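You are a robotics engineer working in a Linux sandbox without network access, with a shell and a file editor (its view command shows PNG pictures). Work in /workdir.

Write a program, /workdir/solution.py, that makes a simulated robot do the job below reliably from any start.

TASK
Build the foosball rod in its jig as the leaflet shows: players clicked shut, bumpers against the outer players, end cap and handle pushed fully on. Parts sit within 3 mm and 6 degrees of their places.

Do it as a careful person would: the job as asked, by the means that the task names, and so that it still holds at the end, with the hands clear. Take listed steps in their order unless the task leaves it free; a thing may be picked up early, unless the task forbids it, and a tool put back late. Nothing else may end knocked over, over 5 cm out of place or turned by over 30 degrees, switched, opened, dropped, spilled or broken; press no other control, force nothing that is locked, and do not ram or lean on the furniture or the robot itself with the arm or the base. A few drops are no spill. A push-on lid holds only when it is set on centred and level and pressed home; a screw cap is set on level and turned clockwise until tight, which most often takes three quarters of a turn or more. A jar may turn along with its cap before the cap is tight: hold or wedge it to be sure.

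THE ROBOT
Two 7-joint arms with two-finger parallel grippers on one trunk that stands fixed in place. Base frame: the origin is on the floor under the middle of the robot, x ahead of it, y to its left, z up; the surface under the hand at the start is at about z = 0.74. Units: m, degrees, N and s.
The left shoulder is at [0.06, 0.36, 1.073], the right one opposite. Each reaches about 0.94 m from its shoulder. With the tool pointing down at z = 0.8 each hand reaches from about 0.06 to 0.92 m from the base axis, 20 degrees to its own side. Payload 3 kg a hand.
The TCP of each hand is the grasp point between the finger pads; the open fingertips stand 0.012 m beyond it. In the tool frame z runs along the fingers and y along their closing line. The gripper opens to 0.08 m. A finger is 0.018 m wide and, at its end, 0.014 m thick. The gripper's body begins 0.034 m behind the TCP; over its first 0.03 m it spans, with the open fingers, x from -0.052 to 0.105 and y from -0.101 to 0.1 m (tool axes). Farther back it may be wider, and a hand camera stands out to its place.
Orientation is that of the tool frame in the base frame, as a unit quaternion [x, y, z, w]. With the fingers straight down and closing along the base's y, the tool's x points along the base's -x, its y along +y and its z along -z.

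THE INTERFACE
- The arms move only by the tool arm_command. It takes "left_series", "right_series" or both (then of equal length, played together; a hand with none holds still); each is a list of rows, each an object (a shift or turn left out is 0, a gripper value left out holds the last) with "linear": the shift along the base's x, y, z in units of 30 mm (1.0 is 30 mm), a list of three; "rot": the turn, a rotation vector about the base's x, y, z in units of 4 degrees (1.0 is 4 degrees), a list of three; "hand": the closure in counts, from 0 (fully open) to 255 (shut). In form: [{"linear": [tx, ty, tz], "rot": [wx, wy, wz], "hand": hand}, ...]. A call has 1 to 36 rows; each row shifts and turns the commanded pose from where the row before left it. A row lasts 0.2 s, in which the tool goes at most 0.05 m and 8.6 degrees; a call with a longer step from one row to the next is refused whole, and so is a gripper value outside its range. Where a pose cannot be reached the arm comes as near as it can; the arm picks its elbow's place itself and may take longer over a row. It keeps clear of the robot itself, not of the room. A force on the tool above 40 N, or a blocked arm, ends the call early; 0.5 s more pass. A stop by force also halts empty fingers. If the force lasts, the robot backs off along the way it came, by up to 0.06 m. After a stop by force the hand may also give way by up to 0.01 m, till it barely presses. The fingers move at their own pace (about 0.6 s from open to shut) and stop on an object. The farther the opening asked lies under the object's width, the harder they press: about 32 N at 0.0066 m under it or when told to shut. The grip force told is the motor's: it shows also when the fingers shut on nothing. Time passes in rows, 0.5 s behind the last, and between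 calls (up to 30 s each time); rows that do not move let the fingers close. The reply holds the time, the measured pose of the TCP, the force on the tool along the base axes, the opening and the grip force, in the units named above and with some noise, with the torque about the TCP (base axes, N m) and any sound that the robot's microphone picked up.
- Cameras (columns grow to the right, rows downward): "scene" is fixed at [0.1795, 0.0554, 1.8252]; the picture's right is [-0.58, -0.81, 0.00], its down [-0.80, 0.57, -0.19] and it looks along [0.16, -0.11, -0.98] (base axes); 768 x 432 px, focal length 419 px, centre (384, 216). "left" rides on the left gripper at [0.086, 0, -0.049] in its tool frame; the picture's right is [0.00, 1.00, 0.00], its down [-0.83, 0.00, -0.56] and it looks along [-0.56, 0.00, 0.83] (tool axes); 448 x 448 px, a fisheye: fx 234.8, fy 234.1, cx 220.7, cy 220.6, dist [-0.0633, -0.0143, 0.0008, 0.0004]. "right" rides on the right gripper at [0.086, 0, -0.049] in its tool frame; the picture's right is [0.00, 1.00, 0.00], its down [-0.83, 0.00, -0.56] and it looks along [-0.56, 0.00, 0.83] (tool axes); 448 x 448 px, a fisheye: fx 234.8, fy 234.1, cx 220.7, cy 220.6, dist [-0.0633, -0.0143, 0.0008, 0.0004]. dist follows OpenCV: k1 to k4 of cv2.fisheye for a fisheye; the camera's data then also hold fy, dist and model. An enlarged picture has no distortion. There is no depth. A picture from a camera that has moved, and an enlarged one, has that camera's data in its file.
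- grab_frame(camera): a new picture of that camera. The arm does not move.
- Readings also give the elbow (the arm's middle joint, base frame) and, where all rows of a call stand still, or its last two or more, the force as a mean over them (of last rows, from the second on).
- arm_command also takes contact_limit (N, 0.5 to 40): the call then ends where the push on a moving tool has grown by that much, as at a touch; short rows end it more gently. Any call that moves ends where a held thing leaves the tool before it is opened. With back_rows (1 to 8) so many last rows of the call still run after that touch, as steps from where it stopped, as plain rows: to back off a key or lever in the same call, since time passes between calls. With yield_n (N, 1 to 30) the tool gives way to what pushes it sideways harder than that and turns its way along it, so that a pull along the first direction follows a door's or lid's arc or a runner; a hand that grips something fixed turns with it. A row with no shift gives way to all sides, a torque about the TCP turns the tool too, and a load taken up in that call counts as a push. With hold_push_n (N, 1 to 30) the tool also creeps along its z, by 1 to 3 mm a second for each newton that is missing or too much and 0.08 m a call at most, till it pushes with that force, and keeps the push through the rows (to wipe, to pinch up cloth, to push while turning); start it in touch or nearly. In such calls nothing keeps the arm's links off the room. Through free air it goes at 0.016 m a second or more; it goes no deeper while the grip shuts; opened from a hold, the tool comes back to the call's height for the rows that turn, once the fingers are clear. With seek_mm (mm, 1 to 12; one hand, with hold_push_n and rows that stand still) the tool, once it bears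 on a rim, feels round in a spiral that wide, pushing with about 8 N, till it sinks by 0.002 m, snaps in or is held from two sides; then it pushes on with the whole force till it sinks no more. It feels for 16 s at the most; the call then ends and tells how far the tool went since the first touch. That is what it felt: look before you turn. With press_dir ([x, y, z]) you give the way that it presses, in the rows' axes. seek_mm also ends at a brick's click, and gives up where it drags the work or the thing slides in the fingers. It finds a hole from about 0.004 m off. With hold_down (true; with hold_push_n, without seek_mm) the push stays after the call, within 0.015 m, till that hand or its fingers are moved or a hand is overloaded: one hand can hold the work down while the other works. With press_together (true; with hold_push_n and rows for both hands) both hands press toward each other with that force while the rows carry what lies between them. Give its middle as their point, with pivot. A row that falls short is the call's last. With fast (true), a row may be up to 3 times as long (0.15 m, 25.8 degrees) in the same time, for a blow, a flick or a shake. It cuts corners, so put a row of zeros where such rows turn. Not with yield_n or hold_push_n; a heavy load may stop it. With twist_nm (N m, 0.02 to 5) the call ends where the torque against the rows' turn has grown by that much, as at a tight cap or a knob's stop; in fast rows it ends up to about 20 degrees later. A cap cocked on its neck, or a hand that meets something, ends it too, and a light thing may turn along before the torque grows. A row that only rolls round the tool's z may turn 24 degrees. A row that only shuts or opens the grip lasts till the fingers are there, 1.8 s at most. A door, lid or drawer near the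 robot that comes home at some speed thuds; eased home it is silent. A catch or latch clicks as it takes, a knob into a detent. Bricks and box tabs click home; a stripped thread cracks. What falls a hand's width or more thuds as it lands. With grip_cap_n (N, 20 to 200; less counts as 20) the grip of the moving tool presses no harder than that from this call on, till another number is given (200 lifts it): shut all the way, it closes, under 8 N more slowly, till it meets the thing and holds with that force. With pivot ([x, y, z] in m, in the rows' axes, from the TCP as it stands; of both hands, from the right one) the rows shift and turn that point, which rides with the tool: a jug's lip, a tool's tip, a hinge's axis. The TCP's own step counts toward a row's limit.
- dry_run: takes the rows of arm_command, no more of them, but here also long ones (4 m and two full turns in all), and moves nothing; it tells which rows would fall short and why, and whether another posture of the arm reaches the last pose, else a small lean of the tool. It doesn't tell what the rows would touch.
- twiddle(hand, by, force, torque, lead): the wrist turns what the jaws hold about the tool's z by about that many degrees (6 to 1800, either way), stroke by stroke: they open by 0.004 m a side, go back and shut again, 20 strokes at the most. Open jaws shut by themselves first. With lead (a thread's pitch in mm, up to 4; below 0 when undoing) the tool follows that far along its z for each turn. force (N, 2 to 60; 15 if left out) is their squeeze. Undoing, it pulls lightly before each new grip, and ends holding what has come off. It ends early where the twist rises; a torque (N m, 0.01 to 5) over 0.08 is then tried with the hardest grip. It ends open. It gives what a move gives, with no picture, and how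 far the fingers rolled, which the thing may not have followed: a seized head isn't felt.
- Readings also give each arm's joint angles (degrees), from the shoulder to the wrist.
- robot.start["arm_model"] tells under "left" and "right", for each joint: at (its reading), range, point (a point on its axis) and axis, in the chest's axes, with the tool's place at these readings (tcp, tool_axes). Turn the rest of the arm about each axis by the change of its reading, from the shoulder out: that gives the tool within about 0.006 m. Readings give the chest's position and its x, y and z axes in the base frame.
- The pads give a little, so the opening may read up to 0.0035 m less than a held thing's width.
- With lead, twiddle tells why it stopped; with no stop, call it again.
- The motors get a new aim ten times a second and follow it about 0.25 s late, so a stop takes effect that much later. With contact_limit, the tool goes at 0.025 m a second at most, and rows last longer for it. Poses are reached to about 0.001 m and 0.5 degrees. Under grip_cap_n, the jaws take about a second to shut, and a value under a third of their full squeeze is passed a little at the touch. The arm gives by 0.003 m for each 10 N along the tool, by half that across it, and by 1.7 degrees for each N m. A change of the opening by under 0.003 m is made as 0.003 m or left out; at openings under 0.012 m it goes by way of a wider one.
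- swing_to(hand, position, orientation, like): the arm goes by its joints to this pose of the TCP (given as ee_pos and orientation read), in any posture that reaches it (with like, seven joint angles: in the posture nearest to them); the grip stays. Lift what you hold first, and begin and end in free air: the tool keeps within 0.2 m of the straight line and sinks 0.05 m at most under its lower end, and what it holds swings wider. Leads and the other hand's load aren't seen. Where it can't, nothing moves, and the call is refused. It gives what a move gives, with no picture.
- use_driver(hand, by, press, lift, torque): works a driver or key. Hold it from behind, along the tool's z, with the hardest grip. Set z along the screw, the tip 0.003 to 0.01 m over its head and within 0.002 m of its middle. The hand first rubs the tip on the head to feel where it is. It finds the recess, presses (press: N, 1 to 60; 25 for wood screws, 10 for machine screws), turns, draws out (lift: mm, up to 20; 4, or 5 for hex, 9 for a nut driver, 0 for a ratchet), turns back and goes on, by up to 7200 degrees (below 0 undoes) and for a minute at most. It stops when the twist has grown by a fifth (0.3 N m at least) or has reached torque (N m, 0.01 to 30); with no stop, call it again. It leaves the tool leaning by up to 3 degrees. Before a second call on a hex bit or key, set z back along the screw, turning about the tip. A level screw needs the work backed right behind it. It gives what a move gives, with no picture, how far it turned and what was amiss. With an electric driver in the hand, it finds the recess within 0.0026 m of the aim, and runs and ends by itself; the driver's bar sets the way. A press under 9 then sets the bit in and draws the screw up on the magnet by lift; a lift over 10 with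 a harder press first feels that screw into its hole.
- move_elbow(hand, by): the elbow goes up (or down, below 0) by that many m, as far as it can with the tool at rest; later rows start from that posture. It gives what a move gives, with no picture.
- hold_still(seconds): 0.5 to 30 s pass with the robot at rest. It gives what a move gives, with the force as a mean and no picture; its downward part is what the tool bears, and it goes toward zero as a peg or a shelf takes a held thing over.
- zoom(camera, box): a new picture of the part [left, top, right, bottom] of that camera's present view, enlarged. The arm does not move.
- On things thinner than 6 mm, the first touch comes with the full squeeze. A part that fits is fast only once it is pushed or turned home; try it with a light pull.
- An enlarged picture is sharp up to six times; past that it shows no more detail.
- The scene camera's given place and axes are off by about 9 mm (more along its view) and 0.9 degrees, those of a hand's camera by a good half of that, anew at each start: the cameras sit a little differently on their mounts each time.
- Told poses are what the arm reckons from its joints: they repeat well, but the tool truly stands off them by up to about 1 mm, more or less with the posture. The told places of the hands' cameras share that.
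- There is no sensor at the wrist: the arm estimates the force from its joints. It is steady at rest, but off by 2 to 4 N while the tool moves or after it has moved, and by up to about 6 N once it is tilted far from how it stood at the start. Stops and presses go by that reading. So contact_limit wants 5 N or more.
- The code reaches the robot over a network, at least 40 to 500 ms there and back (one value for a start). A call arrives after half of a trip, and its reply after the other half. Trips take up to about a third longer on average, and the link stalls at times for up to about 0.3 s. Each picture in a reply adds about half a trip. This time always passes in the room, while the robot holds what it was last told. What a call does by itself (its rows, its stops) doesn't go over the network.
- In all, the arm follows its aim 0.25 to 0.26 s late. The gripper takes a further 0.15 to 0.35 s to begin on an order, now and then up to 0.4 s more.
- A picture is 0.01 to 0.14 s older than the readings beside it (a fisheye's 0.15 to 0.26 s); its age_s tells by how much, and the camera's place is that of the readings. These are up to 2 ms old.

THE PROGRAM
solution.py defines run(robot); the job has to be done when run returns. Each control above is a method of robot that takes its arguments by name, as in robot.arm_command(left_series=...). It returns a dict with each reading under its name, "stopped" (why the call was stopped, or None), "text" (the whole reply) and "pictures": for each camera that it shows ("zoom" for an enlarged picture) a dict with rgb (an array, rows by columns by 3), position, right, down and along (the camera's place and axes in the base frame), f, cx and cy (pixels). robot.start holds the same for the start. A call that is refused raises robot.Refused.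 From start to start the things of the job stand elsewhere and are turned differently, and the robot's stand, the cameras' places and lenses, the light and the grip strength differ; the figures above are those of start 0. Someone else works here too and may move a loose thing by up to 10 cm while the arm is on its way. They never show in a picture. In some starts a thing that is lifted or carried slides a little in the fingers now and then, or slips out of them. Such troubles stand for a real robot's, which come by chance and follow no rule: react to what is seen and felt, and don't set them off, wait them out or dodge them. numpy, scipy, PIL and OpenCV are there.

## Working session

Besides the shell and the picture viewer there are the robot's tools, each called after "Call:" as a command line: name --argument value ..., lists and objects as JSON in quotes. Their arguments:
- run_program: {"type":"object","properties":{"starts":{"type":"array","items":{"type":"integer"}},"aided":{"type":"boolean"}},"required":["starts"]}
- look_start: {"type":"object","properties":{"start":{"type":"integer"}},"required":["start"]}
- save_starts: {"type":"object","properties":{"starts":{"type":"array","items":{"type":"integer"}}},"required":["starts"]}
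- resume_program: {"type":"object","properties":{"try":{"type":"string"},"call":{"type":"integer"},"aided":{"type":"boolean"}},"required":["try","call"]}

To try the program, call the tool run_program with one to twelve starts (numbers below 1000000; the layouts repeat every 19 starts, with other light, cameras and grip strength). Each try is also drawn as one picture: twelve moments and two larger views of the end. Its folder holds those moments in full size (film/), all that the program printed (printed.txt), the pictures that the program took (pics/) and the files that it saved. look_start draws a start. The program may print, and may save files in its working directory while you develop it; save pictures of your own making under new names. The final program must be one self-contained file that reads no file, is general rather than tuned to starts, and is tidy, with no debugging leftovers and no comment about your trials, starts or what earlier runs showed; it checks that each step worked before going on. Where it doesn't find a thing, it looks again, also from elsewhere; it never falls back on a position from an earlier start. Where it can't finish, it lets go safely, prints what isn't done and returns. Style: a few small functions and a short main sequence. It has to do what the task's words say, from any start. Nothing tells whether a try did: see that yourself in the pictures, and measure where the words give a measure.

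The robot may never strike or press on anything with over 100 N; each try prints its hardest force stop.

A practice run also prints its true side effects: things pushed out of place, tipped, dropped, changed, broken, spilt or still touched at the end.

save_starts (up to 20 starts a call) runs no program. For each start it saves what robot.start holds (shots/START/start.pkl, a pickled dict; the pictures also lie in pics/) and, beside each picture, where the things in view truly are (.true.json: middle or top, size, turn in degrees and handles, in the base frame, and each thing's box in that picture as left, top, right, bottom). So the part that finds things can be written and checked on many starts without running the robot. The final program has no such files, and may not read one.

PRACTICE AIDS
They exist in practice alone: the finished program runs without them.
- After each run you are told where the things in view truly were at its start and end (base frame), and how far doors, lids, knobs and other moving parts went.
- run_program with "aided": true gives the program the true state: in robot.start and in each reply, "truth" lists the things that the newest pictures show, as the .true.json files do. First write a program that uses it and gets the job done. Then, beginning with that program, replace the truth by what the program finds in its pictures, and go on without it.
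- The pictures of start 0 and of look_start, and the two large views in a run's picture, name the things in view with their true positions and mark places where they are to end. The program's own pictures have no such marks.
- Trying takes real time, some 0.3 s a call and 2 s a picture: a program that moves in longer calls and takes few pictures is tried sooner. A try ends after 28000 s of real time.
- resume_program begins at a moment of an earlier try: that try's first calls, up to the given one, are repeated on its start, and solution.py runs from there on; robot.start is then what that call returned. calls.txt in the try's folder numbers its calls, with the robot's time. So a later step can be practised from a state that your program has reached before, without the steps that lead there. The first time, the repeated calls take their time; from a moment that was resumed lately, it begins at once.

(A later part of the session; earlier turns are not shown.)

```bash
cd /workdir && wc -l dev/{vis,arm,bench,job,hook}.py && cat dev/job.py
```

```text
  349 dev/vis.py
  179 dev/arm.py
  318 dev/bench.py
  654 dev/job.py
  111 dev/hook.py
 1611 total


TRAVEL = TABLE + 85 * MM
AXIS = pose(z=FLOOR + HALF)
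NESTS = [pose(0, k * PITCH, FLOOR) for k in (-1, 0, 1)]
SEATS = {BUMPER: 156 * MM, CAP: 336 * MM, HANDLE: 337 * MM}  # middles, from the middle of the rod
CALIBRATION = ((0.13, 0.2, -150, 15), (0.1, 0.24, -85, 0), (0.0, 0.22, -50, 10),  # y, distance, yaw, pitch
               (-0.02, 0.19, 0, -5), (0.07, 0.27, 0, 20), (0.14, 0.19, 35, 5))
SURVEY = (0.2, 0.25, 0.38, 0, -3), (0.02, 0.16, 0.34, 0, 17), (0.03, 0.45, 0.34, 0, 17)  # x, y, distance, yaw, pitch
SEARCH = [(x, y, 0.27, yaw, 5) for yaw in (0, -60) for y in (0.4, 0.25, 0.52, 0.05) for x in (-0.08, 0.13)]
Plan = namedtuple("Plan", "thing pick spot")


def seat(shape, sign, short=0.0):
    """Where a round part sits on the left (1) or right (-1) half of the rod, in the jig's frame."""
    return AXIS @ pose(0, sign * (SEATS[shape] + short), 0, -90 * sign)


def open_lookouts(arm, frames, relief):
    """Those of the frames that the arm can get to with room to spare."""
    return [frame for frame in frames if arm.reaches(frame) and relief.clears(lifted(frame, -0.02), underside(0, 80))]


class Crew:
    """The two arms at the bench: how they get around, look, and handle loose parts."""

    def __init__(self, robot):
        self.link, self.bench = Link(robot), None
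        self.arms = self.left, self.right = Arm(self.link, "left"), Arm(self.link, "right")
        self.jig = pose(0.42, 0, TABLE)
        self.setbacks = 0  # mishaps in the present step

    def other(self, arm):
        return self.right if arm is self.left else self.left

    def fly(self, arm, target):
        """Go over everything to a place above the target, along a lane between the shoulders and the leaflet."""
        start, end = (at_height(frame, max(frame[2, 3], TRAVEL)) for frame in (arm.aim, target))
        bends = [pose(np.clip(frame[0, 3], 0.4, self.jig[0, 3] + 0.05) - frame[0, 3]) @ frame for frame in (start, end)]
        arm.move(start, *(bends if gap(start, end)[0] > 60 else ()), end)

    def park(self, arm, posture=ELBOW_UP):
        spot = pose(0.6, np.clip(self.jig[1, 3] + 0.6 * arm.sign, -0.62, 0.62), 0.98)
        if gap(arm.frame, spot)[0] > 10:
            self.fly(arm, spot)
        if not arm.load:
            arm.take_posture(posture)

    def travel(self, arm, target):
        """Go to a place above the target, in the posture that it needs."""
        posture = ELBOW_IN if arm.stretch(target) < CRAMPED else ELBOW_UP
        if posture != arm.posture and not arm.load:
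            self.park(arm, posture)
        self.fly(arm, target)

    def view(self, arm, frame):
        self.park(self.other(arm))
        self.travel(arm, frame)
        if arm.read("gripper_width") < 0.07:
            arm.grip(0.08)
        return arm.look()

    def find_jig(self, arm):
        for y in np.roll((-0.05, 0.15, 0.05), self.setbacks):
            view = self.view(arm, gaze((0.52, y * arm.sign, TABLE), 0.38, 0, 5))
            frame = search(JIG, [view], pose(0.42, 0, TABLE), 18 * MM, range(-21, 22, 3), 5 * MM)[0][1]
            frame, share, _ = refine(JIG, frame, [view], (20, 20, 0, 0, 0, 3), reaches=(10, 6, 4, 2, 1.5))
            if share > 0.3:
                return frame
        raise Mishap("the jig was not seen")

    def calibrate(self, arm):
        """Find the jig and the camera's true place on the hand together, from views all round."""
        self.park(arm)
        arm.mount = np.eye(4)
        self.jig = arm.jig = self.left.jig if arm is self.right else self.find_jig(arm)
        frames = [gaze(apply(self.jig, [-0.01, y * arm.sign, 0.025]), distance, yaw * arm.sign, pitch)
                  for y, distance, yaw, pitch in CALIBRATION]
        views = [self.view(arm, frame) for frame in frames if arm.stretch(frame) < 0.76]
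        for reaches in ((12, 9, 6, 4, 3), (3, 2, 1.2, 0.8)):
            arm.jig, share, mount = refine(JIG, arm.jig, views, (20, 20, 0, 0, 0, 3), (5, 5, 5, 0.6, 0.6, 0.6), reaches)
            arm.mount = arm.mount @ mount
            for view in views:
                view.frame = view.frame @ mount
        if share < 0.55 - 0.03 * self.setbacks:
            raise Mishap("the views of the jig disagree")
        self.jig = arm.jig

    def lookout(self, arm, x, y, distance, yaw, pitch):
        return gaze(apply(self.jig, [x, y * arm.sign, 0]), distance, yaw * arm.sign, pitch)

    def survey(self):
        aside = pose(0, 0.02 * (self.setbacks % 3), -0.02 * (self.setbacks % 2))
        views = [self.view(arm, aside @ self.lookout(arm, *place)) for arm in self.arms[::-1] for place in SURVEY]
        self.bench = Bench(self.jig)
        self.bench.find_fixtures(views)
        self.bench.observe(views)
        for thing in self.bench.loose:
            thing.sure = True

    def examine(self, thing):
        """Look at a part closely from all the sides that one arm can get to."""
        relief = Relief(self.bench.others(thing), 10)
        sides = [[gaze(thing.middle, 0.19, yaw, pitch) for pitch in (12, 30, -8)] for yaw in range(0, 360, 72)]
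        frames = {arm: [frame for side in sides for frame in open_lookouts(arm, side, relief)[:1]] for arm in self.arms}
        arm = max(self.arms, key=lambda arm: min(len(frames[arm]), 3) - abs(arm.stretch(thing.frame) - 0.5))
        if not frames[arm]:
            return self.bench.lose(thing)
        self.bench.examine(thing, [self.view(arm, frame) for frame in sorted(frames[arm], key=arm.twist)])

    def tidy(self):
        """Examine the parts that are not sure, and set right those that do not lie flat on the table."""
        for _ in range(10):
            if unsure := [thing for thing in self.bench.loose if not thing.sure]:
                self.examine(unsure[0])
            elif not any(self.set_right(thing) for thing in self.bench.loose if thing.stray):
                return

    def parts(self, shape):
        """The loose parts of a kind. Looks all round while one is missing, and a little for missing parts of other kinds."""
        self.tidy()
        relief, views = Relief(self.bench.others(), 10), []
        lookouts = [(arm, self.lookout(arm, *place)) for place in SEARCH for arm in self.arms]
        for arm, frame in sorted(lookouts, key=lambda lookout: gap(lookout[1], self.bench.lost_at)[0]):
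            missing = self.bench.missing()
            if not missing or (shape not in missing and len(views) >= 3):
                break
            if open_lookouts(arm, [frame], relief):
                views.append(self.view(arm, frame))
                self.bench.observe(views[-1:], keen=True)
                self.tidy()
        if not self.bench.parts(shape):
            raise Unfinished(f"no {shape.name} is to be seen")
        return self.bench.parts(shape)

    def take(self, thing, pick):
        """Pick a part up, making sure on the way down that it still lies as planned."""
        (arm, grip, _), shape, thing.sure = pick, thing.shape, False
        self.park(self.other(arm))
        self.travel(arm, thing.frame @ grip.frame)
        arm.grip(grip.opening * MM)
        self.bench.observe([arm.look()])
        room = Room(self.bench.others(thing), 2)
        slide = room.slide(thing, arm, grip)
        if thing not in self.bench.loose or thing.shape is not shape or slide is None or not room.admits(arm, thing.frame, grip):
            raise Mishap(f"the {shape.name} does not lie as expected")
        arm.move(at_height(thing.frame @ grip.frame, TRAVEL), lifted(thing.frame @ grip.frame, 25 * MM))
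        view = arm.look()
        view.hide(ROD, self.bench.rod.frame)
        thing.frame, share, _ = refine(shape, thing.frame, [view], (3, 3, 0, 0, 0, 4))
        if share < 0.3 or thing.shows(view, view.maps) < 0.25:
            self.bench.lose(thing)
            raise Mishap(f"the {shape.name} is no longer under the hand")
        arm.grasp(thing.frame @ grip.frame, grip.width)
        self.bench.loose.remove(thing)
        arm.load, arm.held, thing.frame = thing, inv(grip.frame), pose(*slide) @ thing.frame
        free = lifted(thing.frame @ grip.frame, 4 * MM)
        arm.move(lifted(arm.aim, 4 * MM), free, step=6 * MM)
        arm.move(at_height(free, TRAVEL))

    def let_go(self, arm):
        """Open the fingers gently, and lift the hand."""
        if arm.load:
            arm.load.frame = arm.frame @ arm.held
        arm.load, width = None, arm.read("gripper_width")
        arm.grip(min(0.08, width + 5 * MM))
        arm.grip(min(0.08, width + 12 * MM))
        arm.move(at_height(arm.aim, max(arm.aim[2, 3], TRAVEL)))

    def give_up(self, arm):
        """Put a part that leaves the fingers in the air on the map, below the hand."""
        shape, arm.load = arm.load.shape, None
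        if shape is not ROD:
            self.bench.loose.append(Thing(shape.kind, self.bench.rested(shape.kind, arm.frame @ arm.held @ shape.tilt)))

    def lay_down(self, arm, spot):
        target = spot @ inv(arm.held)
        self.travel(arm, target)
        arm.move(lifted(target, 22 * MM))
        if arm.feel(lifted(target, 0.3 * MM), 6):
            arm.move(lifted(arm.frame, 1 * MM))
        self.bench.loose.append(arm.load)
        self.let_go(arm)
        self.bench.observe([arm.look()])

    def hand_over(self, arm):
        """Turn a player half over by passing it to the other hand, both hands lying level. Returns how that one holds it."""
        taker, thing = self.other(arm), arm.load
        along, width = (-57, 22) if inv(arm.held @ thing.shape.tilt)[0, 3] > -15 * MM else (12, 30)
        grip = Grip(pose(along * MM, 0, 13.3 * MM, 180 * (arm.held[0, 0] < 0)), width, width + 24)
        station = pose(0.47, 0, 0.95, roll=-90 * arm.sign)
        target = station @ pose(*apply(arm.held, core(thing.shape, along)) * [1, 0, 1], roll=180) @ pose(z=7.8 * MM)
        rests = {hand: pose(0.47, 0.25 * hand.sign, 0.95) for hand in self.arms}
        for hand, frame in ((arm, station), (taker, target @ pose(z=50 * MM))):
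            self.travel(hand, rests[hand])
            hand.move(frame)
        taker.grip(grip.opening * MM)
        taker.grasp(target, width)
        thing.shape = thing.shape.kind
        taker.load, taker.held, arm.load = thing, inv(grip.frame), None
        arm.grip(0.05)
        for hand in (arm, taker):
            hand.move(hand.aim @ pose(z=50 * MM), rests[hand])
        self.park(arm)
        return Pick(taker, grip, None)

    def tip_out(self, arm, lean):
        """Lean the hand over a free place until the part that it holds topples as it is let go. Tells whether it found one."""
        thing, room = arm.load, Room(self.bench.others() + self.finished_build(), 6)
        hand, apron = underside(0, 50), sheet((-45, -45), (45, 45), 1)
        lowest = apply(lean, np.vstack([hand, apply(arm.held, np.vstack(thing.shape.solids))]))[:, 2].min()
        for place, yaw in product(self.places(thing), (-90, 90, 0)):
            target = lifted(pose(*place, yaw * arm.sign), 2 * MM - lowest) @ lean
            if (self.is_free(room, pose(*place), apron) and room.all.clears(target, hand)
                    and arm.reaches(target) and arm.stretch(target) > CRAMPED + 0.05):
                above = at_height(target, TRAVEL + 0.03)
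                self.travel(arm, levelled(above))
                arm.move(above, lifted(target, 15 * MM))
                arm.feel(target, 6)
                self.give_up(arm)
                arm.grip(0.05)
                arm.move(arm.aim @ pose(z=40 * MM), above, levelled(above), step=0.015)
                return True
        return False

    def drag(self, thing):
        """Draw a part that no hand can grip to where one can, with the fingertips on top of it. Tells whether there was a way."""
        if any(rest.covers(thing) for rest in self.bench.fixed[3:]):
            return False
        tight, roomy, points = Room(self.bench.others(thing), 2), Room(self.bench.others(thing), 10), thing.points
        middle = thing.middle * [1, 1, 0]
        sole = lifted(pose(*middle), thing.frame[2, 3] + thing.shape.low[2] + 3 * MM), (points[::3] - middle) * [0.6, 0.6, 0]
        tops = [lifted(pose(*middle, *turn), points[:, 2].max() + 12 * MM) for turn in ((0, 0), (-90, 0), (90, 0), (0, 20), (0, 32))]
        for length, yaw in product((0.02, 0.035, 0.06, 0.1), range(0, 360, 30)):
            way = [pose(*apply(pose(yaw=yaw), [shift, 0, 0])) for shift in np.linspace(0, length, 7)]
            moved = Thing(thing.shape, way[-1] @ thing.frame)
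            hands = ((arm, top) for top, arm in product(tops, self.arms) if arm.reaches(top) and arm.reaches(way[-1] @ top)
                     and all(tight.all.clears(shift @ top, underside(-8, 0)) for shift in way[2:]))
            arm, top = next(hands, (None, None))
            if (arm and all(tight.walls.clears(shift @ sole[0], sole[1]) for shift in way[2:])
                    and (moved.frame - self.jig)[0, 3] > -0.15 and any(roomy.picks(moved, self.arms, False))):
                self.park(self.other(arm))
                self.travel(arm, top)
                arm.grip(0)
                arm.move(lifted(top, 12 * MM))
                thing.frame, thing.sure = moved.frame, False
                if arm.feel(lifted(top, -10 * MM), 6):
                    top = lifted(arm.frame, -2.5 * MM)
                    arm.move(top, way[-1] @ top, step=4 * MM, touch=20)
                arm.move(at_height(arm.aim, TRAVEL))
                return True
        return False

    def set_right(self, thing):
        """Leave a stray part lying better. Tells whether a hand could get at it."""
        arms = sorted(self.arms, key=lambda arm: abs(arm.stretch(thing.frame) - 0.5))
        picks = (pick for leeway in (6, 4, 2) for pick in Room(self.bench.others(thing), leeway).picks(thing, arms, False))
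        if (pick := next(islice(cycle(picks), self.setbacks // 2, None), None)) is None:
            return self.drag(thing)
        self.take(thing, pick)
        along, _, up = thing.shape.tilt[2, :3]
        if pick.arm.posture is ELBOW_UP:
            if abs(up) < 0.6 and (abs(along) > 0.8 or thing.shape.kind in (BACK, FRONT)):
                if self.tip_out(pick.arm, pose(pitch=60) if abs(along) > 0.8 else pose(roll=32)):
                    return True
            elif up < 0 and thing.shape.kind in (BACK, FRONT):
                pick = self.hand_over(pick.arm)
        spots = (self.free_spot(thing, pick, self.arms, margin) for margin in (22, 12, 5))
        self.lay_down(pick.arm, next((spot for spot in spots if spot is not None), thing.frame))
        return True

    def finished_build(self):
        """What will stand on the jig while the round parts are fetched."""
        return [Thing(ROD, self.jig @ AXIS), *(Thing(FRONT, self.jig @ nest @ pose(z=HALF)) for nest in NESTS),
                *(Thing(BUMPER, self.jig @ seat(BUMPER, sign)) for sign in (1, -1))]

    def in_lane(self, thing):
< truncated lines 284-336 >
...f arm.reaches(goal @ usual_grip(shape).frame)] or builders
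        for skip in (self.setbacks // 2, 0, 0):
            things = sorted(self.parts(shape), key=lambda thing: gap(thing.frame, goal)[0])
            plan = self.follow(chain(self.direct_plans(things, goal, builders), self.relay_plans(things, builders)), skip)
            if plan is None and not any(map(self.drag, things)):
                for thing in things:
                    self.bench.lose(thing)
                break
            if plan and plan.spot is None:
                return plan.pick.arm
        raise Mishap(f"there is no way to take a {shape.name}")

    def look_at_load(self, arm):
        """Take a picture, and measure in it how the part sits in the fingers."""
        view, shape = arm.look(), arm.load.shape
        fits = [refine(shape, arm.frame @ arm.held @ pose(x * MM), [view], (3, 1, 2, 1, 3, 1)) for x in (0, -6, 6)]
        frame, share, _ = max(fits, key=lambda fit: fit[1] + 0.05 * (fit is fits[0]))
        if share < 0.2:
            raise Mishap(f"the {shape.name} is not seen in the fingers")
        arm.held = inv(arm.frame) @ frame
        view.hide(shape, frame)
        return view

    def jig_in(self, arm, view):
        """The jig's frame as one picture shows it."""
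        for thing in (*self.bench.built, self.bench.rod):
            view.hide(thing.shape, thing.frame)
        return refine(JIG, arm.jig, [view], (2, 2, 1, 0, 0, 0.3), reaches=(3, 2, 1.2, 0.8))[0]

    def recover(self):
        """Put what is held back where it came from, and lift both hands clear."""
        for arm in self.arms:
            if arm.load and not arm.holds():
                self.give_up(arm)
            if not arm.load:
                self.let_go(arm)
        for arm in self.arms:
            if arm.load and arm.load.shape is not ROD:
                self.park(self.other(arm))
                self.lay_down(arm, arm.load.frame)
        if not any(arm.load for arm in self.arms):
            for arm in self.arms:
                self.park(arm)

    def attempt(self, what, step, *arguments):
        """Do a step, and do it again after a mishap. Tells whether it got done."""
        for self.setbacks in range(12):
            try:
                if self.setbacks:
                    self.recover()
                step(self, *arguments)
                return True
            except Mishap as mishap:
                print(f"{what}: {mishap}")
            except Unfinished as reason:
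                print(f"{what}: {reason}")
                break
        return False

    def retire(self):
        self.recover()
        for arm in self.arms:
            self.park(arm)


def set_player(crew, shape, place):
    """Fetch a player half and set it down at a place on the jig. Returns the arm and the part."""
    arm = crew.fetch(shape, crew.jig @ place, crew.arms)
    for x, y in ((0, 0), (1.2, 0), (-1.2, 0), (0, 1), (0, -1)):
        crew.travel(arm, arm.jig @ place @ inv(arm.held))
        arm.move(lifted(arm.jig @ place @ inv(arm.held), 17 * MM))
        target = crew.jig_in(arm, crew.look_at_load(arm)) @ place @ pose(x * MM, y * MM) @ inv(arm.held)
        arm.settle(lifted(target, 8 * MM))
        arm.feel(lifted(target, -3 * MM), 7)
        if (arm.frame - target)[2, 3] < 2.5 * MM:
            crew.bench.loose.append(arm.load)
            arm.load.sure = True
            crew.let_go(arm)
            return arm, crew.bench.loose[-1]
    raise Mishap(f"the {shape.name} does not go into its place")


def confirm(crew, arm, thing, place):
    """Look whether a player half sits at its place on the jig, and count it as built in."""
    arm.move(lifted(arm.jig @ place @ usual_grip(thing.shape).frame, 35 * MM))
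    view = arm.look()
    frame, share, _ = refine(thing.shape, arm.jig @ place, [view], (2, 2, 2, 2, 2, 3))
    view.hide(thing.shape, frame)
    distance, angle = gap(frame, crew.jig_in(arm, view) @ place)
    if share < 0.3 or distance > 3 or angle > 4:
        raise Mishap(f"the {thing.shape.name} does not sit in its place")
    build_in(crew, thing, place)


def build_in(crew, thing, place):
    crew.bench.loose.remove(thing)
    crew.bench.built.append(Thing(thing.shape, crew.jig @ place))


def lay_back(crew, nest):
    confirm(crew, *set_player(crew, BACK, nest), nest)


def click_front(crew, nest):
    """Set a front on a back, and press it with the shut fingers until it clicks."""
    place, clicks = nest @ pose(z=HALF), crew.link.clicks
    arm, thing = set_player(crew, FRONT, place)
    arm.grip(0)
    for x in (-3, 8, -12):
        top = arm.jig @ place @ pose(x * MM, 0, HALF + 12 * MM)
        arm.move(lifted(top, 10 * MM))
        arm.feel(lifted(top, -12 * MM), 30)
        arm.move(lifted(top, 20 * MM))
        if crew.link.clicks > clicks:
            return build_in(crew, thing, place)
    raise Mishap("the front has not clicked shut")


def clear_lane(crew):
    """Move aside the parts that the rod would hit or shut in once it lies in the jig."""
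    def builders(thing):
        return crew.arms if thing.shape is FRONT else [crew.left if (thing.frame - crew.jig)[1, 3] > 0 else crew.right]

    def in_the_way(thing):
        room = Room(crew.bench.others(thing, crew.bench.rod) + crew.finished_build(), 5)
        return crew.in_lane(thing) or all(pick.slide.any() for pick in room.picks(thing, builders(thing), True))

    for _ in range(9):
        things = [thing for shape in (HANDLE, CAP, BUMPER, FRONT) for thing in crew.parts(shape) if in_the_way(thing)]
        if not crew.follow((plan for thing in things for plan in crew.relay_plans([thing], builders(thing))), crew.setbacks // 2):
            break
    if (things and not crew.setbacks) or any(map(crew.in_lane, crew.bench.loose)):
        for thing in things:
            thing.sure = False
        raise Mishap("a part still lies in the rod's way")


def rod_hold(crew, arm):
    """The hand's frame, in the rod's, for carrying the rod from where it lies to the jig."""
    room = Room(crew.bench.others(crew.bench.rod), 6)
    for lean, along in product((0, 10, 18), (280, 260, 300, 320, 185, 168)):
        grip = Grip(pose(0, arm.sign * along * MM, 0, pitch=-lean) @ pose(z=3.5 * MM, yaw=-90 * arm.sign), 12, 34)
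        if all(room.admits(arm, frame, grip) for frame in (crew.bench.rod.frame, arm.jig @ AXIS)):
            return grip.frame
    raise Mishap("there is no room for a hand at the rod")


def carry_rod(crew, *frames, step=0.012, touch=None):
    """Lead the rod through frames with both hands."""
    frames = [crew.bench.rod.frame, *frames]
    way = [frame for start, end in zip(frames, frames[1:]) for frame in crew.left.steps(start, end, step)]
    touched = crew.link.play({arm: [frame @ inv(arm.held) for frame in way] for arm in crew.arms}, touch)
    crew.bench.rod.frame = lifted(frames[-1], np.mean([(arm.frame @ arm.held - frames[-1])[2, 3] for arm in crew.arms]))
    return touched


def grip_rod(crew):
    rod = crew.bench.rod
    holds = {arm: rod_hold(crew, arm) for arm in crew.arms}
    crew.park(crew.right)
    for arm, hold in holds.items():
        crew.travel(arm, rod.frame @ hold)
        arm.grip(0.034)
        arm.move(lifted(rod.frame @ hold, 40 * MM))
    views = [arm.look() for arm in crew.arms]
    rod.frame, share, _ = refine(ROD, rod.frame, views, (3, 8, 0, 0, 0, 0.5), reaches=(8, 5, 3, 2, 1.2, 0.8))
    if share < 0.3:
        raise Mishap("the rod does not lie as expected")
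    for arm, hold in holds.items():
        arm.grasp(rod.frame @ hold, 12)
    for arm, hold in holds.items():
        arm.load, arm.held = rod, inv(hold)


def lay_rod(crew):
    if not crew.left.load:
        grip_rod(crew)
    rod, bed = crew.bench.rod, crew.jig @ AXIS
    carry_rod(crew, *(at_height(frame, TABLE + 66 * MM) for frame in (rod.frame, bed)))
    for shift in (0, 1.5, -1.5, 3, -3):
        carry_rod(crew, lifted(bed, 14 * MM))
        misses = []
        for arm in crew.arms:
            view = arm.look()
            seen = refine(ROD, arm.frame @ arm.held, [view], (1, 4, 0, 0, 0, 0.2))[0]
            misses.append((inv(crew.jig_in(arm, view)) @ seen @ inv(arm.held))[:2, 3] - inv(arm.held)[:2, 3])
        along = np.mean(misses, axis=0)[1] + shift * MM
        for arm, miss in zip(crew.arms, misses):
            arm.held = inv(arm.frame) @ rod.frame @ pose(miss[0], along)
        carry_rod(crew, lifted(bed, 9 * MM), step=3 * MM)
        carry_rod(crew, lifted(bed, -1 * MM), step=2 * MM, touch=8)
        if (rod.frame - bed)[2, 3] < 2 * MM:
            break
    else:
        raise Mishap("the rod does not sink into the backs")
    for arm in crew.arms:
        arm.load = None
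    crew.link.grip(crew.arms, 0.028)
    crew.link.play({arm: [lifted(arm.aim, z * MM) for z in (10, 25, 42)] for arm in crew.arms})
    rod.frame = bed


def hold_rod(crew, arm):
    """Hold the rod in the jig on the arm's own side."""
    hold = pose(0, arm.sign * 215 * MM, 3.5 * MM, -90 * arm.sign)
    crew.travel(arm, arm.jig @ AXIS @ hold)
    arm.grip(0.034)
    arm.move(lifted(arm.jig @ AXIS @ hold, 25 * MM))
    arm.grasp(refine(ROD, arm.jig @ AXIS, [arm.look()], (2, 2, 0, 0, 0, 0.2))[0] @ hold, 12)


def thread(crew, arm, shape):
    """Bring the part in the arm's hand onto the rod's end. Returns the hand's frame that puts the part at its seat."""
    jig, way = arm.jig, (TIP + shape.high[0] - SEATS[shape]) / MM

    def hand(depth, x=0.0, z=0.0):
        return jig @ pose(x * MM, 0, z * MM) @ seat(shape, arm.sign, (way - depth) * MM) @ inv(arm.held)

    to_lookout = [hand(-25)]
    if arm is crew.right:  # the bare end shows best from behind, the black one from above
        to_lookout += [at_height(hand(depth), TRAVEL) for depth in (-25, 85 + shape.high[0] / MM)]
    crew.travel(arm, to_lookout[-1])
    hold_rod(crew, crew.other(arm))
    for x, z in sorted(product((0, 1.3, -1.3, 2.6, -2.6), repeat=2), key=np.linalg.norm)[:13]:
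        arm.settle(to_lookout[-1])
        jig = refine(ROD, jig @ AXIS, [crew.look_at_load(arm)], (1.2, 2, 0, 0, 0, 0.35))[0] @ inv(AXIS)
        arm.move(*to_lookout[::-1], step=0.02)
        arm.settle(hand(-5, x, z))
        arm.feel(hand(12, x, z), 10)
        if (inv(hand(0)) @ arm.frame)[0, 3] > 7 * MM:
            return hand(way, x, z)
        arm.move(*to_lookout, step=0.015)
    if shape is not BUMPER:  # it may be the wrong way round
        arm.held, arm.load.frame = (frame @ pose(yaw=180) for frame in (arm.held, arm.load.frame))
    raise Mishap(f"the {shape.name} does not go onto the rod")


def threaded(crew, shape, arm):
    """The part of this kind that the map has on the arm's half of the rod, or None."""
    return next((thing for thing in crew.bench.built if thing.shape is shape and (thing.frame - crew.jig)[1, 3] * arm.sign > 0), None)


def still_on(crew, arm, thing):
    """Look for a part along the arm's half of the rod, and bring the map up to date. Tells whether it is there."""
    view, shape = crew.view(arm, crew.lookout(arm, 0.02, 0.27, 0.27, 0, 5)), thing.shape
    places = [Thing(shape, arm.jig @ seat(shape, arm.sign, short)) for short in np.arange(0, TIP + shape.high[0] - SEATS[shape], 2 * MM)]
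    best = max(places, key=lambda place: place.shows(view, view.maps))
    if best.shows(view, view.maps) > (0.75 if shape is BUMPER else 0.5):
        thing.frame = best.frame
        return True
    crew.bench.built.remove(thing)
    crew.bench.lost_at = thing.frame
    return False


def slide_on(crew, shape, arm):
    """Slide a round part onto the arm's end of the rod while the other hand holds the rod, unless it is on already."""
    thing, goal = threaded(crew, shape, arm), crew.jig @ seat(shape, arm.sign)
    if thing and (not crew.setbacks or still_on(crew, arm, thing)):
        return
    crew.fetch(shape, goal, [arm])
    crew.bench.built.append(thing := Thing(shape, goal))
    home = thread(crew, arm, shape)
    for _ in range(4):
        arm.move(home @ pose(1 * MM), step=4 * MM, touch=10)
        if (inv(home) @ arm.frame)[0, 3] > -2.5 * MM:
            break
    thing.frame = arm.frame @ arm.held
    crew.let_go(arm)
    crew.let_go(crew.other(arm))


def press_home(crew, shapes, opening, force):
    """Push a part from each end towards the middle with the sides of the fingers, and feel that both stop at their seats."""
    homes = {}
    for arm, shape in zip(crew.arms, shapes):
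        homes[arm] = home = arm.jig @ seat(shape, arm.sign) @ pose(shape.low[0] - 9 * MM, 0, 3.5 * MM)
        short = abs((threaded(crew, shape, arm).frame - crew.jig)[1, 3]) - SEATS[shape]
        start = home @ pose(-short - 15 * MM)
        crew.travel(arm, start)
        arm.grip(opening)
        arm.settle(lifted(start, 22 * MM))
        if arm.move(start, step=4 * MM, touch=8):
            raise Mishap(f"the fingers met something behind the {shape.name}")
        arm.move(home @ pose(-4 * MM), step=3 * MM, touch=8)
    ways = {arm: np.linspace((inv(home) @ arm.aim)[0, 3], 0.38 * force * MM, 14) for arm, home in homes.items()}
    crew.link.play({arm: [home @ pose(x) for x in ways[arm]] for arm, home in homes.items()}, force + 4)
    depths = {arm: (inv(home) @ arm.frame)[0, 3] for arm, home in homes.items()}
    crew.link.play({arm: [home @ pose(depths[arm] + x * MM) for x in (3, 0, -3, -8, -12)] for arm, home in homes.items()})
    crew.link.play({arm: [lifted(arm.aim, z * MM) for z in (5, 20, 42)] for arm in crew.arms})
    if abs(np.mean(list(depths.values()))) > 1.6 * MM:
        raise Mishap("they do not stop at their seats")
    for arm, shape in zip(crew.arms, shapes):
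        threaded(crew, shape, arm).frame = crew.jig @ seat(shape, arm.sign)


def fit_bumpers(crew):
    for arm in crew.arms:
        slide_on(crew, BUMPER, arm)
    press_home(crew, (BUMPER, BUMPER), 0.018, 12)


def fit_ends(crew):
    slide_on(crew, CAP, crew.left)
    slide_on(crew, HANDLE, crew.right)
    press_home(crew, (CAP, HANDLE), 0, 31)
    if crew.link.clicks < 4 and crew.setbacks < 3:
        raise Mishap("the handle has not snapped on")
    press_home(crew, (BUMPER, BUMPER), 0.018, 12)
    cap = threaded(crew, CAP, crew.left)
    if not still_on(crew, crew.left, cap) or gap(cap.frame, crew.left.jig @ seat(CAP, 1))[0] > 5:
        raise Mishap("the end cap has slid from its seat")


def run(robot):
    crew = Crew(robot)
    steps = [*(("finding the jig", Crew.calibrate, arm) for arm in crew.arms), ("finding the parts", Crew.survey),
             *(("player back", lay_back, nest) for nest in NESTS),
             ("making room for the rod", clear_lane), ("rod", lay_rod),
             *(("player front", click_front, nest) for nest in NESTS[::-1]),
             ("bumpers", fit_bumpers), ("end cap and handle", fit_ends)]
    while steps and crew.attempt(*steps[0]):
        steps.pop(0)
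    crew.attempt("clearing the hands", Crew.retire)
    print("Not done: " + ", ".join(step[0] for step in steps) if steps else "The foosball rod is built.")
```

```bash
cd /workdir && cat dev/arm.py
```

```text
class Mishap(Exception):
    """Something did not go as planned; the step can be tried again."""


class Unfinished(Exception):
    """A step could not be done."""


def numbers(frame):
    """Place and yaw, pitch and roll of a frame."""
    return np.concatenate([frame[:3, 3], Rotation.from_matrix(frame[:3, :3]).as_euler("ZYX", degrees=True)])


def lifted(frame, by):
    return pose(z=by) @ frame


def at_height(frame, height):
    return lifted(frame, height - frame[2, 3])


def gap(one, other):
    """Distance (mm) and angle (degrees) between two frames."""
    between = inv(one) @ other
    return np.linalg.norm(between[:3, 3]) / MM, np.degrees(Rotation.from_matrix(between[:3, :3]).magnitude())


def gaze(point, distance, yaw=0.0, pitch=0.0):
    """The hand's frame that puts a point on the camera's axis."""
    return pose(*point, yaw, pitch) @ pose(0.086 - 0.56 * distance, 0, 0.83 * distance - 0.049)


FINGER = Shape("finger", ("pad", slab([(-9, 7.25), (9, 7.25)], -12, 12) + [0, 7.25, 0]),
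               ("arm", np.array([(x, y, z) for x in (-9, 9) for y, z in ((6, 12), (15, 12), (27, 26), (27, 40), (12, 40))])))

ELBOW_UP = 0, 11, 0, 118, 0, 51, 0  # joint angles for a parking place straight ahead of the shoulder
ELBOW_IN = 70, 55, -86, 112, 58, 74, -36  # the same, in the posture in which the arm folds up farthest
BETWEEN = 50, 19, -55, 117, 19, 53, -12
CRAMPED = 0.335  # a wrist this near to its shoulder needs the elbow in


class Link:
    """Calls the robot, and keeps its newest readings and the count of the clicks heard."""

    def __init__(self, robot):
        self.robot, self.reading, self.clicks = robot, dict(robot.start), 0

    def call(self, control, **arguments):
        try:
            reply = getattr(self.robot, control)(**arguments)
        except self.robot.Refused as refusal:
            raise Mishap(f"the robot refused {control}: {refusal}") from refusal
        self.reading.update(reply)
        self.clicks += any("heard" in line and "snap" in line for line in reply["text"].splitlines())
        return reply

    def play(self, paths, touch=None):
        """Lead one or both hands through lists of frames. Tells whether a touch of that force (N) held them back."""
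        for first in range(0, max(map(len, paths.values())), 36):
            series = {arm.side + "_series": arm.rows(path[first:first + 36]) for arm, path in paths.items()}
            stopped = self.call("arm_command", **series, **({"contact_limit": touch} if touch else {}))["stopped"]
            miss = max(arm.arrive(path[first:first + 36][-1], stopped, touch) for arm, path in paths.items())
            if any(arm.load and not arm.holds() for arm in paths):
                raise Mishap("the part has left the fingers")
            if touch and ("force" in stopped if stopped else miss > 3):
                return True
            if stopped or miss > 8:
                raise Mishap(stopped or "the arm fell short")
        return False

    def grip(self, arms, width):
        self.call("arm_command", **{arm.side + "_series": [{"hand": 255 * (1 - width / 0.08)}] for arm in arms})


class Arm:
    """An arm. Its frame lies at the TCP, with z up the hand and the camera behind it on the -x side."""

    def __init__(self, link, side):
        self.link, self.side, self.sign = link, side, 1 if side == "left" else -1
        self.shoulder = np.add(link.reading["chest position"], [0.06, 0.36 * self.sign, 0])
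        self.aim, self.posture = self.frame, ELBOW_UP
        self.mount = np.eye(4)  # correction of the camera's place on the hand
        self.jig = None  # the jig's frame as this arm reckons it
        self.load = self.held = None  # the thing in the fingers, and its frame in the hand's

    def read(self, name):
        return np.array(self.link.reading[f"{self.side}_{name}"])

    @property
    def frame(self):
        turn = Rotation.from_quat(self.read("orientation")).as_rotvec()
        return nudge([*self.read("ee_pos"), *turn]) @ pose(pitch=180)

    def holds(self):
        return self.read("gripper_width") > 7 * MM and self.read("grip_force") > 5

    def bearing(self, frame):
        """The direction of a frame from the shoulder, counted outwards."""
        x, y, _ = frame[:3, 3] - self.shoulder
        return np.degrees(np.arctan2(y, x)) * self.sign

    def twist(self, frame):
        """How far the wrist is turned from the middle of its range."""
        return (np.degrees(np.arctan2(frame[1, 0], frame[0, 0])) + (45 - self.bearing(frame)) * self.sign + 180) % 360 - 180

    def stretch(self, frame):
        """How far out from the shoulder the wrist is."""
        return np.linalg.norm((apply(frame, [0, 0, 0.207]) - self.shoulder)[:2])

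    def reaches(self, frame):
        own_side = min(self.sign * (frame - self.jig)[1, 3], self.sign * frame[1, 3]) > -0.35 and self.bearing(frame) > -72
        stretch = self.stretch(frame)
        return own_side and 0.26 < stretch < 0.78 and (-95 if stretch < CRAMPED else -115) < self.twist(frame) * self.sign < 155

    def take_posture(self, posture):
        """Swing an empty arm into a posture, if the robot finds a way. It goes in stages, which keeps the hand near its place."""
        with suppress(Mishap):
            for stage in (posture,) if posture is self.posture else (BETWEEN, posture):
                like = stage - self.bearing(self.frame) * np.array([1, 0, 0, 0, 0, 0, 1])
                if abs(self.read("joint angles") - like)[[0, 2, 4]].max() > 22:
                    self.link.call("swing_to", hand=self.side, position=self.read("ee_pos").tolist(),
                                   orientation=self.read("orientation").tolist(), like=like.tolist())
                    self.aim = self.frame
            self.posture = posture

    def steps(self, start, end, step):
        """Frames along the way between two frames, turning the way that the wrist can."""
        first, last = numbers(start), numbers(end)
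        turn = self.twist(end) - self.twist(start)
        last[3] = first[3] + turn + (last[3] - first[3] - turn + 180) % 360 - 180
        count = int(max(np.linalg.norm((last - first)[:3]) / step, np.linalg.norm((last - first)[3:]) / 8)) + 1
        return [pose(*(first + (last - first) * k / count)) for k in range(1, count + 1)]

    def rows(self, frames):
        return [{"linear": ((b[:3, 3] - a[:3, 3]) / 0.03).tolist(),
                 "rot": (Rotation.from_matrix(b[:3, :3] @ a[:3, :3].T).as_rotvec(degrees=True) / 4).tolist()}
                for a, b in zip([self.aim, *frames], frames)]

    def arrive(self, target, stopped, pressing):
        """Reckon where the arm now aims, and tell its miss. It lands with a little scatter, so small misses count in part."""
        miss = inv(target) @ self.frame
        share = 1 if stopped else 0 if pressing else 0.4 if gap(target, self.frame)[0] < 1.2 else 1
        self.aim = target @ nudge(share * np.append(miss[:3, 3], Rotation.from_matrix(miss[:3, :3]).as_rotvec()))
        return max(gap(target, self.frame))

    def move(self, *targets, step=0.04, touch=None):
        path = [f for start, end in zip([self.aim, *targets], targets) for f in self.steps(start, end, step)]
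        return self.link.play({self: path}, touch)

    def feel(self, target, force):
        """Move slowly until the hand touches something with that force. Tells whether it did."""
        return self.move(target, step=2 * MM, touch=force)

    def settle(self, target):
        """Go to a frame and correct what the arm falls short of it."""
        for _ in range(4):
            self.move(target, step=0.01)
            if max(gap(self.frame, target)) < 0.6:
                break

    def grip(self, width):
        self.link.grip([self], width)

    def grasp(self, target, width):
        """Come down to a frame and shut the fingers on something of that width (mm)."""
        self.settle(target @ pose(z=18 * MM))
        if self.move(target, step=4 * MM, touch=8):
            raise Mishap("the fingers met something on their way down")
        self.grip(0)
        if abs(self.read("gripper_width") / MM - width + 1) > 3.5:
            raise Mishap("the fingers did not shut on the part")

    def look(self):
        view = View(self.link.call("grab_frame", camera=self.side)["pictures"][self.side], self.mount)
        for turn in (0, 180):
            view.hide(FINGER, self.frame @ pose(yaw=turn) @ pose(y=self.read("gripper_width") / 2), 3)
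        return view
```

```bash
cd /workdir && sed -n 280,340p dev/job.py; cat dev/hook.py
```

```text
        return ((abs(x) < 45 * MM) & (z > 29.5 * MM)).any()

    def places(self, thing):
        """Places all over the table, the nearest to a part first."""
        places = apply(self.jig, np.insert(grid((-0.16, -0.56), (0.2, 0.57), 0.02), 2, 0, axis=1))
        return sorted(places, key=lambda place: np.linalg.norm(place - thing.frame[:3, 3]))

    def is_free(self, room, spot, apron):
        """Whether an area round a spot lies on the table with nothing on it."""
        return room.all.clears(spot, apron) and apply(inv(self.jig) @ spot, apron)[:, 0].min() > -0.195

    def free_spot(self, thing, pick, builders, margin):
        """A frame near a part where the picking arm can lay it down and one of the builders can take it for building."""
        kind = thing.shape.kind
        room = Room(self.bench.others(thing) + ([] if kind is BACK else self.finished_build()), 6)
        apron, yaws = footprint(thing.shape, margin, 1), (-90, -45, 0, 90) if kind in (BACK, FRONT) else (-90,)
        for place, builder, yaw in product(self.places(thing), builders, yaws):
            spot, flat = (lifted(pose(*place, yaw * builder.sign), -shape.low[2]) for shape in (thing.shape, kind))
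            if (self.is_free(room, spot, apron) and room.admits(pick.arm, spot, pick.grip) and room.admits(builder, flat, usual_grip(kind))
                    and min(builder.stretch(spot), pick.arm.stretch(spot)) > CRAMPED + 0.03 and not self.in_lane(Thing(thing.shape, spot))):
                return spot
        return None

    def direct_plans(self, things, goal, builders):
        """Ways to take one of the parts so that it can be built in at the goal."""
        for thing in things:
            arms = sorted(builders, key=lambda arm: arm.stretch(thing.frame) + arm.stretch(goal))
            picks = Room(self.bench.others(thing), 4).picks(thing, arms, True)
            yield from islice((Plan(thing, pick, None) for pick in picks if pick.arm.reaches(goal @ pick.grip.frame)), 2)

    def relay_plans(self, things, builders):
        """Ways to move one of the parts to where a builder can get at it."""
        for (leeway, margin), thing in product(((6, 22), (4, 12), (2, 5)), things):
            arms = sorted(self.arms, key=lambda arm: arm.stretch(thing.frame))
            for pick in islice(Room(self.bench.others(thing), leeway).picks(thing, arms, False), 6):
                if (spot := self.free_spot(thing, pick, builders, margin)) is not None:
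                    yield Plan(thing, pick, spot)

    def follow(self, plans, skip):
        """Carry out one of the plans, the first after some skipped ones. Returns it, or None if there is none."""
        plan = next(islice(cycle(plans), skip, None), None)
        if plan:
            self.take(plan.thing, plan.pick)
            if plan.spot is not None:
                self.lay_down(plan.pick.arm, plan.spot)
                plan.thing.sure = True
        return plan

    def fetch(self, shape, goal, builders):
        """Pick up a part of a kind so that it can be built in at the goal. Returns the arm that holds it."""
        builders = [arm for arm in builders if arm.reaches(goal @ usual_grip(shape).frame)] or builders
        for skip in (self.setbacks // 2, 0, 0):
            things = sorted(self.parts(shape), key=lambda thing: gap(thing.frame, goal)[0])
            plan = self.follow(chain(self.direct_plans(things, goal, builders), self.relay_plans(things, builders)), skip)
            if plan is None and not any(map(self.drag, things)):
                for thing in things:
                    self.bench.lose(thing)
                break
            if plan and plan.spot is None:
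                return plan.pick.arm
        raise Mishap(f"there is no way to take a {shape.name}")


# ---------------- development hooks ----------------
import pickle, time, traceback
np.set_printoptions(suppress=True, linewidth=200)
TRUE = {BACK: "player back", FRONT: "striped player front", BUMPER: "rubber bumper", CAP: "end cap", HANDLE: "rod handle", ROD: "steel rod"}
STATE = {}
def six(T): return np.round(numbers(T) * [1000, 1000, 1000, 1, 1, 1], 1)
def say(*a):
    link = STATE["crew"].link
    with open("log.txt", "a") as f: _print("[%d %.0fs]" % (STATE["calls"], link.reading["time"]), *a, file=f)
import builtins
_print = builtins.print
def print(*a):
    _print("[%d]" % STATE["calls"], str(a[0])[-300:] if "Traceback" in str(a[0]) else str(a[0])[:110]); say("PRINT", *a)
def vs_truth(shape, frame):
    c = apply(frame, [-0.012 if shape in (BACK, FRONT) else 0, 0, {BACK: 0.008, FRONT: 0.0055}.get(shape, 0)])
    T = [t for t in STATE["crew"].link.reading.get("truth") or [] if t["name"] == TRUE.get(shape)]
    if not T: return ""
    t = min(T, key=lambda t: np.linalg.norm(c - t["centre"]))
    return "err %s yaw %.1f tilt %s" % (np.round((c - t["centre"]) * 1000, 1), (numbers(frame)[3] - t["yaw"] + 45) % 90 - 45, t.get("tilt"))
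_call = Link.call
def call(self, control, **a):
    try: r = _call(self, control, **a)
    except Mishap as m: say("  REFUSED", m); raise
    STATE["calls"] += 1
    extra = [l for l in r["text"].split("\n") if l.strip() and not l.startswith(("left", "right", "chest", "time", "truth", "stopped in", "stops so far"))]
    for l in r["text"].split("\n"):
        if "out of reach" in l: side = l.split()[0]; say("  REACH", l[:6], l[l.find("("):][:110], np.round(r[side + "_ee_pos"], 2), np.round(r[side + "_joint angles"]))
    if control == "swing_to": say("swing", a["hand"], np.round(r[a["hand"] + "_joint angles"]))
    if control == "arm_command" and (extra or (r["stopped"] and "as much as was asked" not in r["stopped"])): say("  note", extra, r["stopped"])
    return r
Link.call = call
_refine = refine
def refine(shape, frame, views, slack, *a, **k):
    out = _refine(shape, frame, views, slack, *a, **k)
    who = sys._getframe(1).f_code.co_name
    if who == "<listcomp>": who = sys._getframe(2).f_code.co_name
    if who not in ("fit", "attitude", "<dictcomp>", "find_fixtures"): say("  fit", who, shape.name, "d", six(inv(frame) @ out[0]), "share %.2f" % out[1], vs_truth(shape, out[0]))
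    return out
import sys
_play = Link.play
def play(self, paths, touch=None):
    out = _play(self, paths, touch)
    if touch: say("  feel", touch, out, *["%s left %s F %s" % (arm.side[0], six(inv(p[-1]) @ arm.frame)[:3], arm.read("contact_force")) for arm, p in paths.items()])
    return out
Link.play = play
def traced(owner, name, describe):
    f = getattr(owner, name)
    def g(*a, **k):
        say(name, describe(*a, **k)); return f(*a, **k)
    setattr(owner, name, g)
traced(Crew, "take", lambda c, t, p: f"{t.shape.name} {six(inv(c.jig) @ t.frame)} {p.arm.side} grip {six(p.grip.frame)[[0, 3]]} open {p.grip.opening} slide {np.round(p.slide * 1000)}")
traced(Crew, "lay_down", lambda c, a, s: f"{a.load.shape.name} {six(inv(c.jig) @ s) if s is not None else None}")
traced(Crew, "drag", lambda c, t: t.shape.name)
traced(Crew, "hand_over", lambda c, a: a.side)
traced(Crew, "tip_out", lambda c, a, l: a.side)
_examine = Bench.examine
def examine(self, t, views):
    say("examine", t.shape.name, six(inv(self.jig) @ t.frame), len(views), "views"); LOOKS[-1]["examine"] = (len(views), self.loose.index(t)); _examine(self, t, views)
    say("  ->", t.shape.name, "stray" * t.stray, "LOST" * (t not in self.loose), six(inv(self.jig) @ t.frame @ t.shape.tilt), vs_truth(t.shape.kind, t.frame @ t.shape.tilt))
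Bench.examine = examine
traced(Crew, "recover", lambda c: "")
_observe = Bench.observe
def observe(self, views, **a):
    before = list(self.loose); _observe(self, views, **a)
    for t in before:
        if t not in self.loose: say("  gone", t.shape.name, six(inv(self.jig) @ t.frame))
    for t in self.loose:
        if t not in before: say("  new", t.shape.name, six(inv(self.jig) @ t.frame), vs_truth(t.shape, t.frame))
Bench.observe = observe
_attempt = Crew.attempt
def attempt(self, what, step, *a):
    say("STEP", what)
    return _attempt(self, what, step, *a)
Crew.attempt = attempt
_init = Crew.__init__
def init(self, robot):
    _init(self, robot); STATE.update(crew=self, calls=0)
Crew.__init__ = init
LOOKS = []
_look = Arm.look
def look(self):
    v = _look(self); c = STATE["crew"]; b = c.bench
    pack = lambda L: [(t.shape.name, t.frame) for t in L if t]
    LOOKS.append(dict(call=STATE["calls"], side=self.side, mount=self.mount, hand=self.frame, width=float(self.read("gripper_width")), jig=self.jig,
                      who=sys._getframe(1).f_code.co_name, load=self.load and (self.load.shape.name, self.held), truth=self.link.reading.get("truth"),
                      bench=b and dict(jig=b.jig, fixed=pack(b.fixed), loose=pack(b.loose), built=pack(b.built), rod=pack([b.rod]))))
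    return v
Arm.look = look
_run = run
def tally():
    c = STATE["crew"]
    if "truth" not in c.link.robot.start: return
    T = c.link.call("grab_frame", camera="scene")["truth"]
    J = np.round(c.jig[:3, 3], 2)
    rows = sorted((round((t["centre"][1] - J[1]) * 1000), t["name"].split()[-1], round((t["centre"][0] - J[0]) * 1000), round((t["centre"][2] - 0.74) * 1000))
                  for t in T if t["name"] in TRUE.values())
    want = {"back": ((-130, 0, 130), -12, 38), "front": ((-130, 0, 130), -12, 47), "rod": ((0,), 0, 41), "bumper": ((-156, 156), 0, 40.5), "cap": ((336,), 0, 40.5), "handle": ((-337,), 0, 41)}
    errs = [np.linalg.norm([min(abs(y - w) for w in want[n][0]), x - want[n][1], z - want[n][2]]) for y, n, x, z in rows]
    say("RESULT", len(rows), "worst %.1f" % max(errs), "clicks", c.link.clicks, rows)
_still = still_on
def still_on(crew, arm, thing):
    out = _still(crew, arm, thing); say("still_on", thing.shape.name, out, six(inv(arm.jig) @ thing.frame)[:3]); return out
_press = press_home
def press_home(crew, shapes, *a):
    say("press_home", shapes[0].name); _press(crew, shapes, *a)
def run(robot):
    try: _run(robot); tally()
    except Exception: print(traceback.format_exc())
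    say("END"); pickle.dump(LOOKS, open("looks.pkl", "wb"))
```

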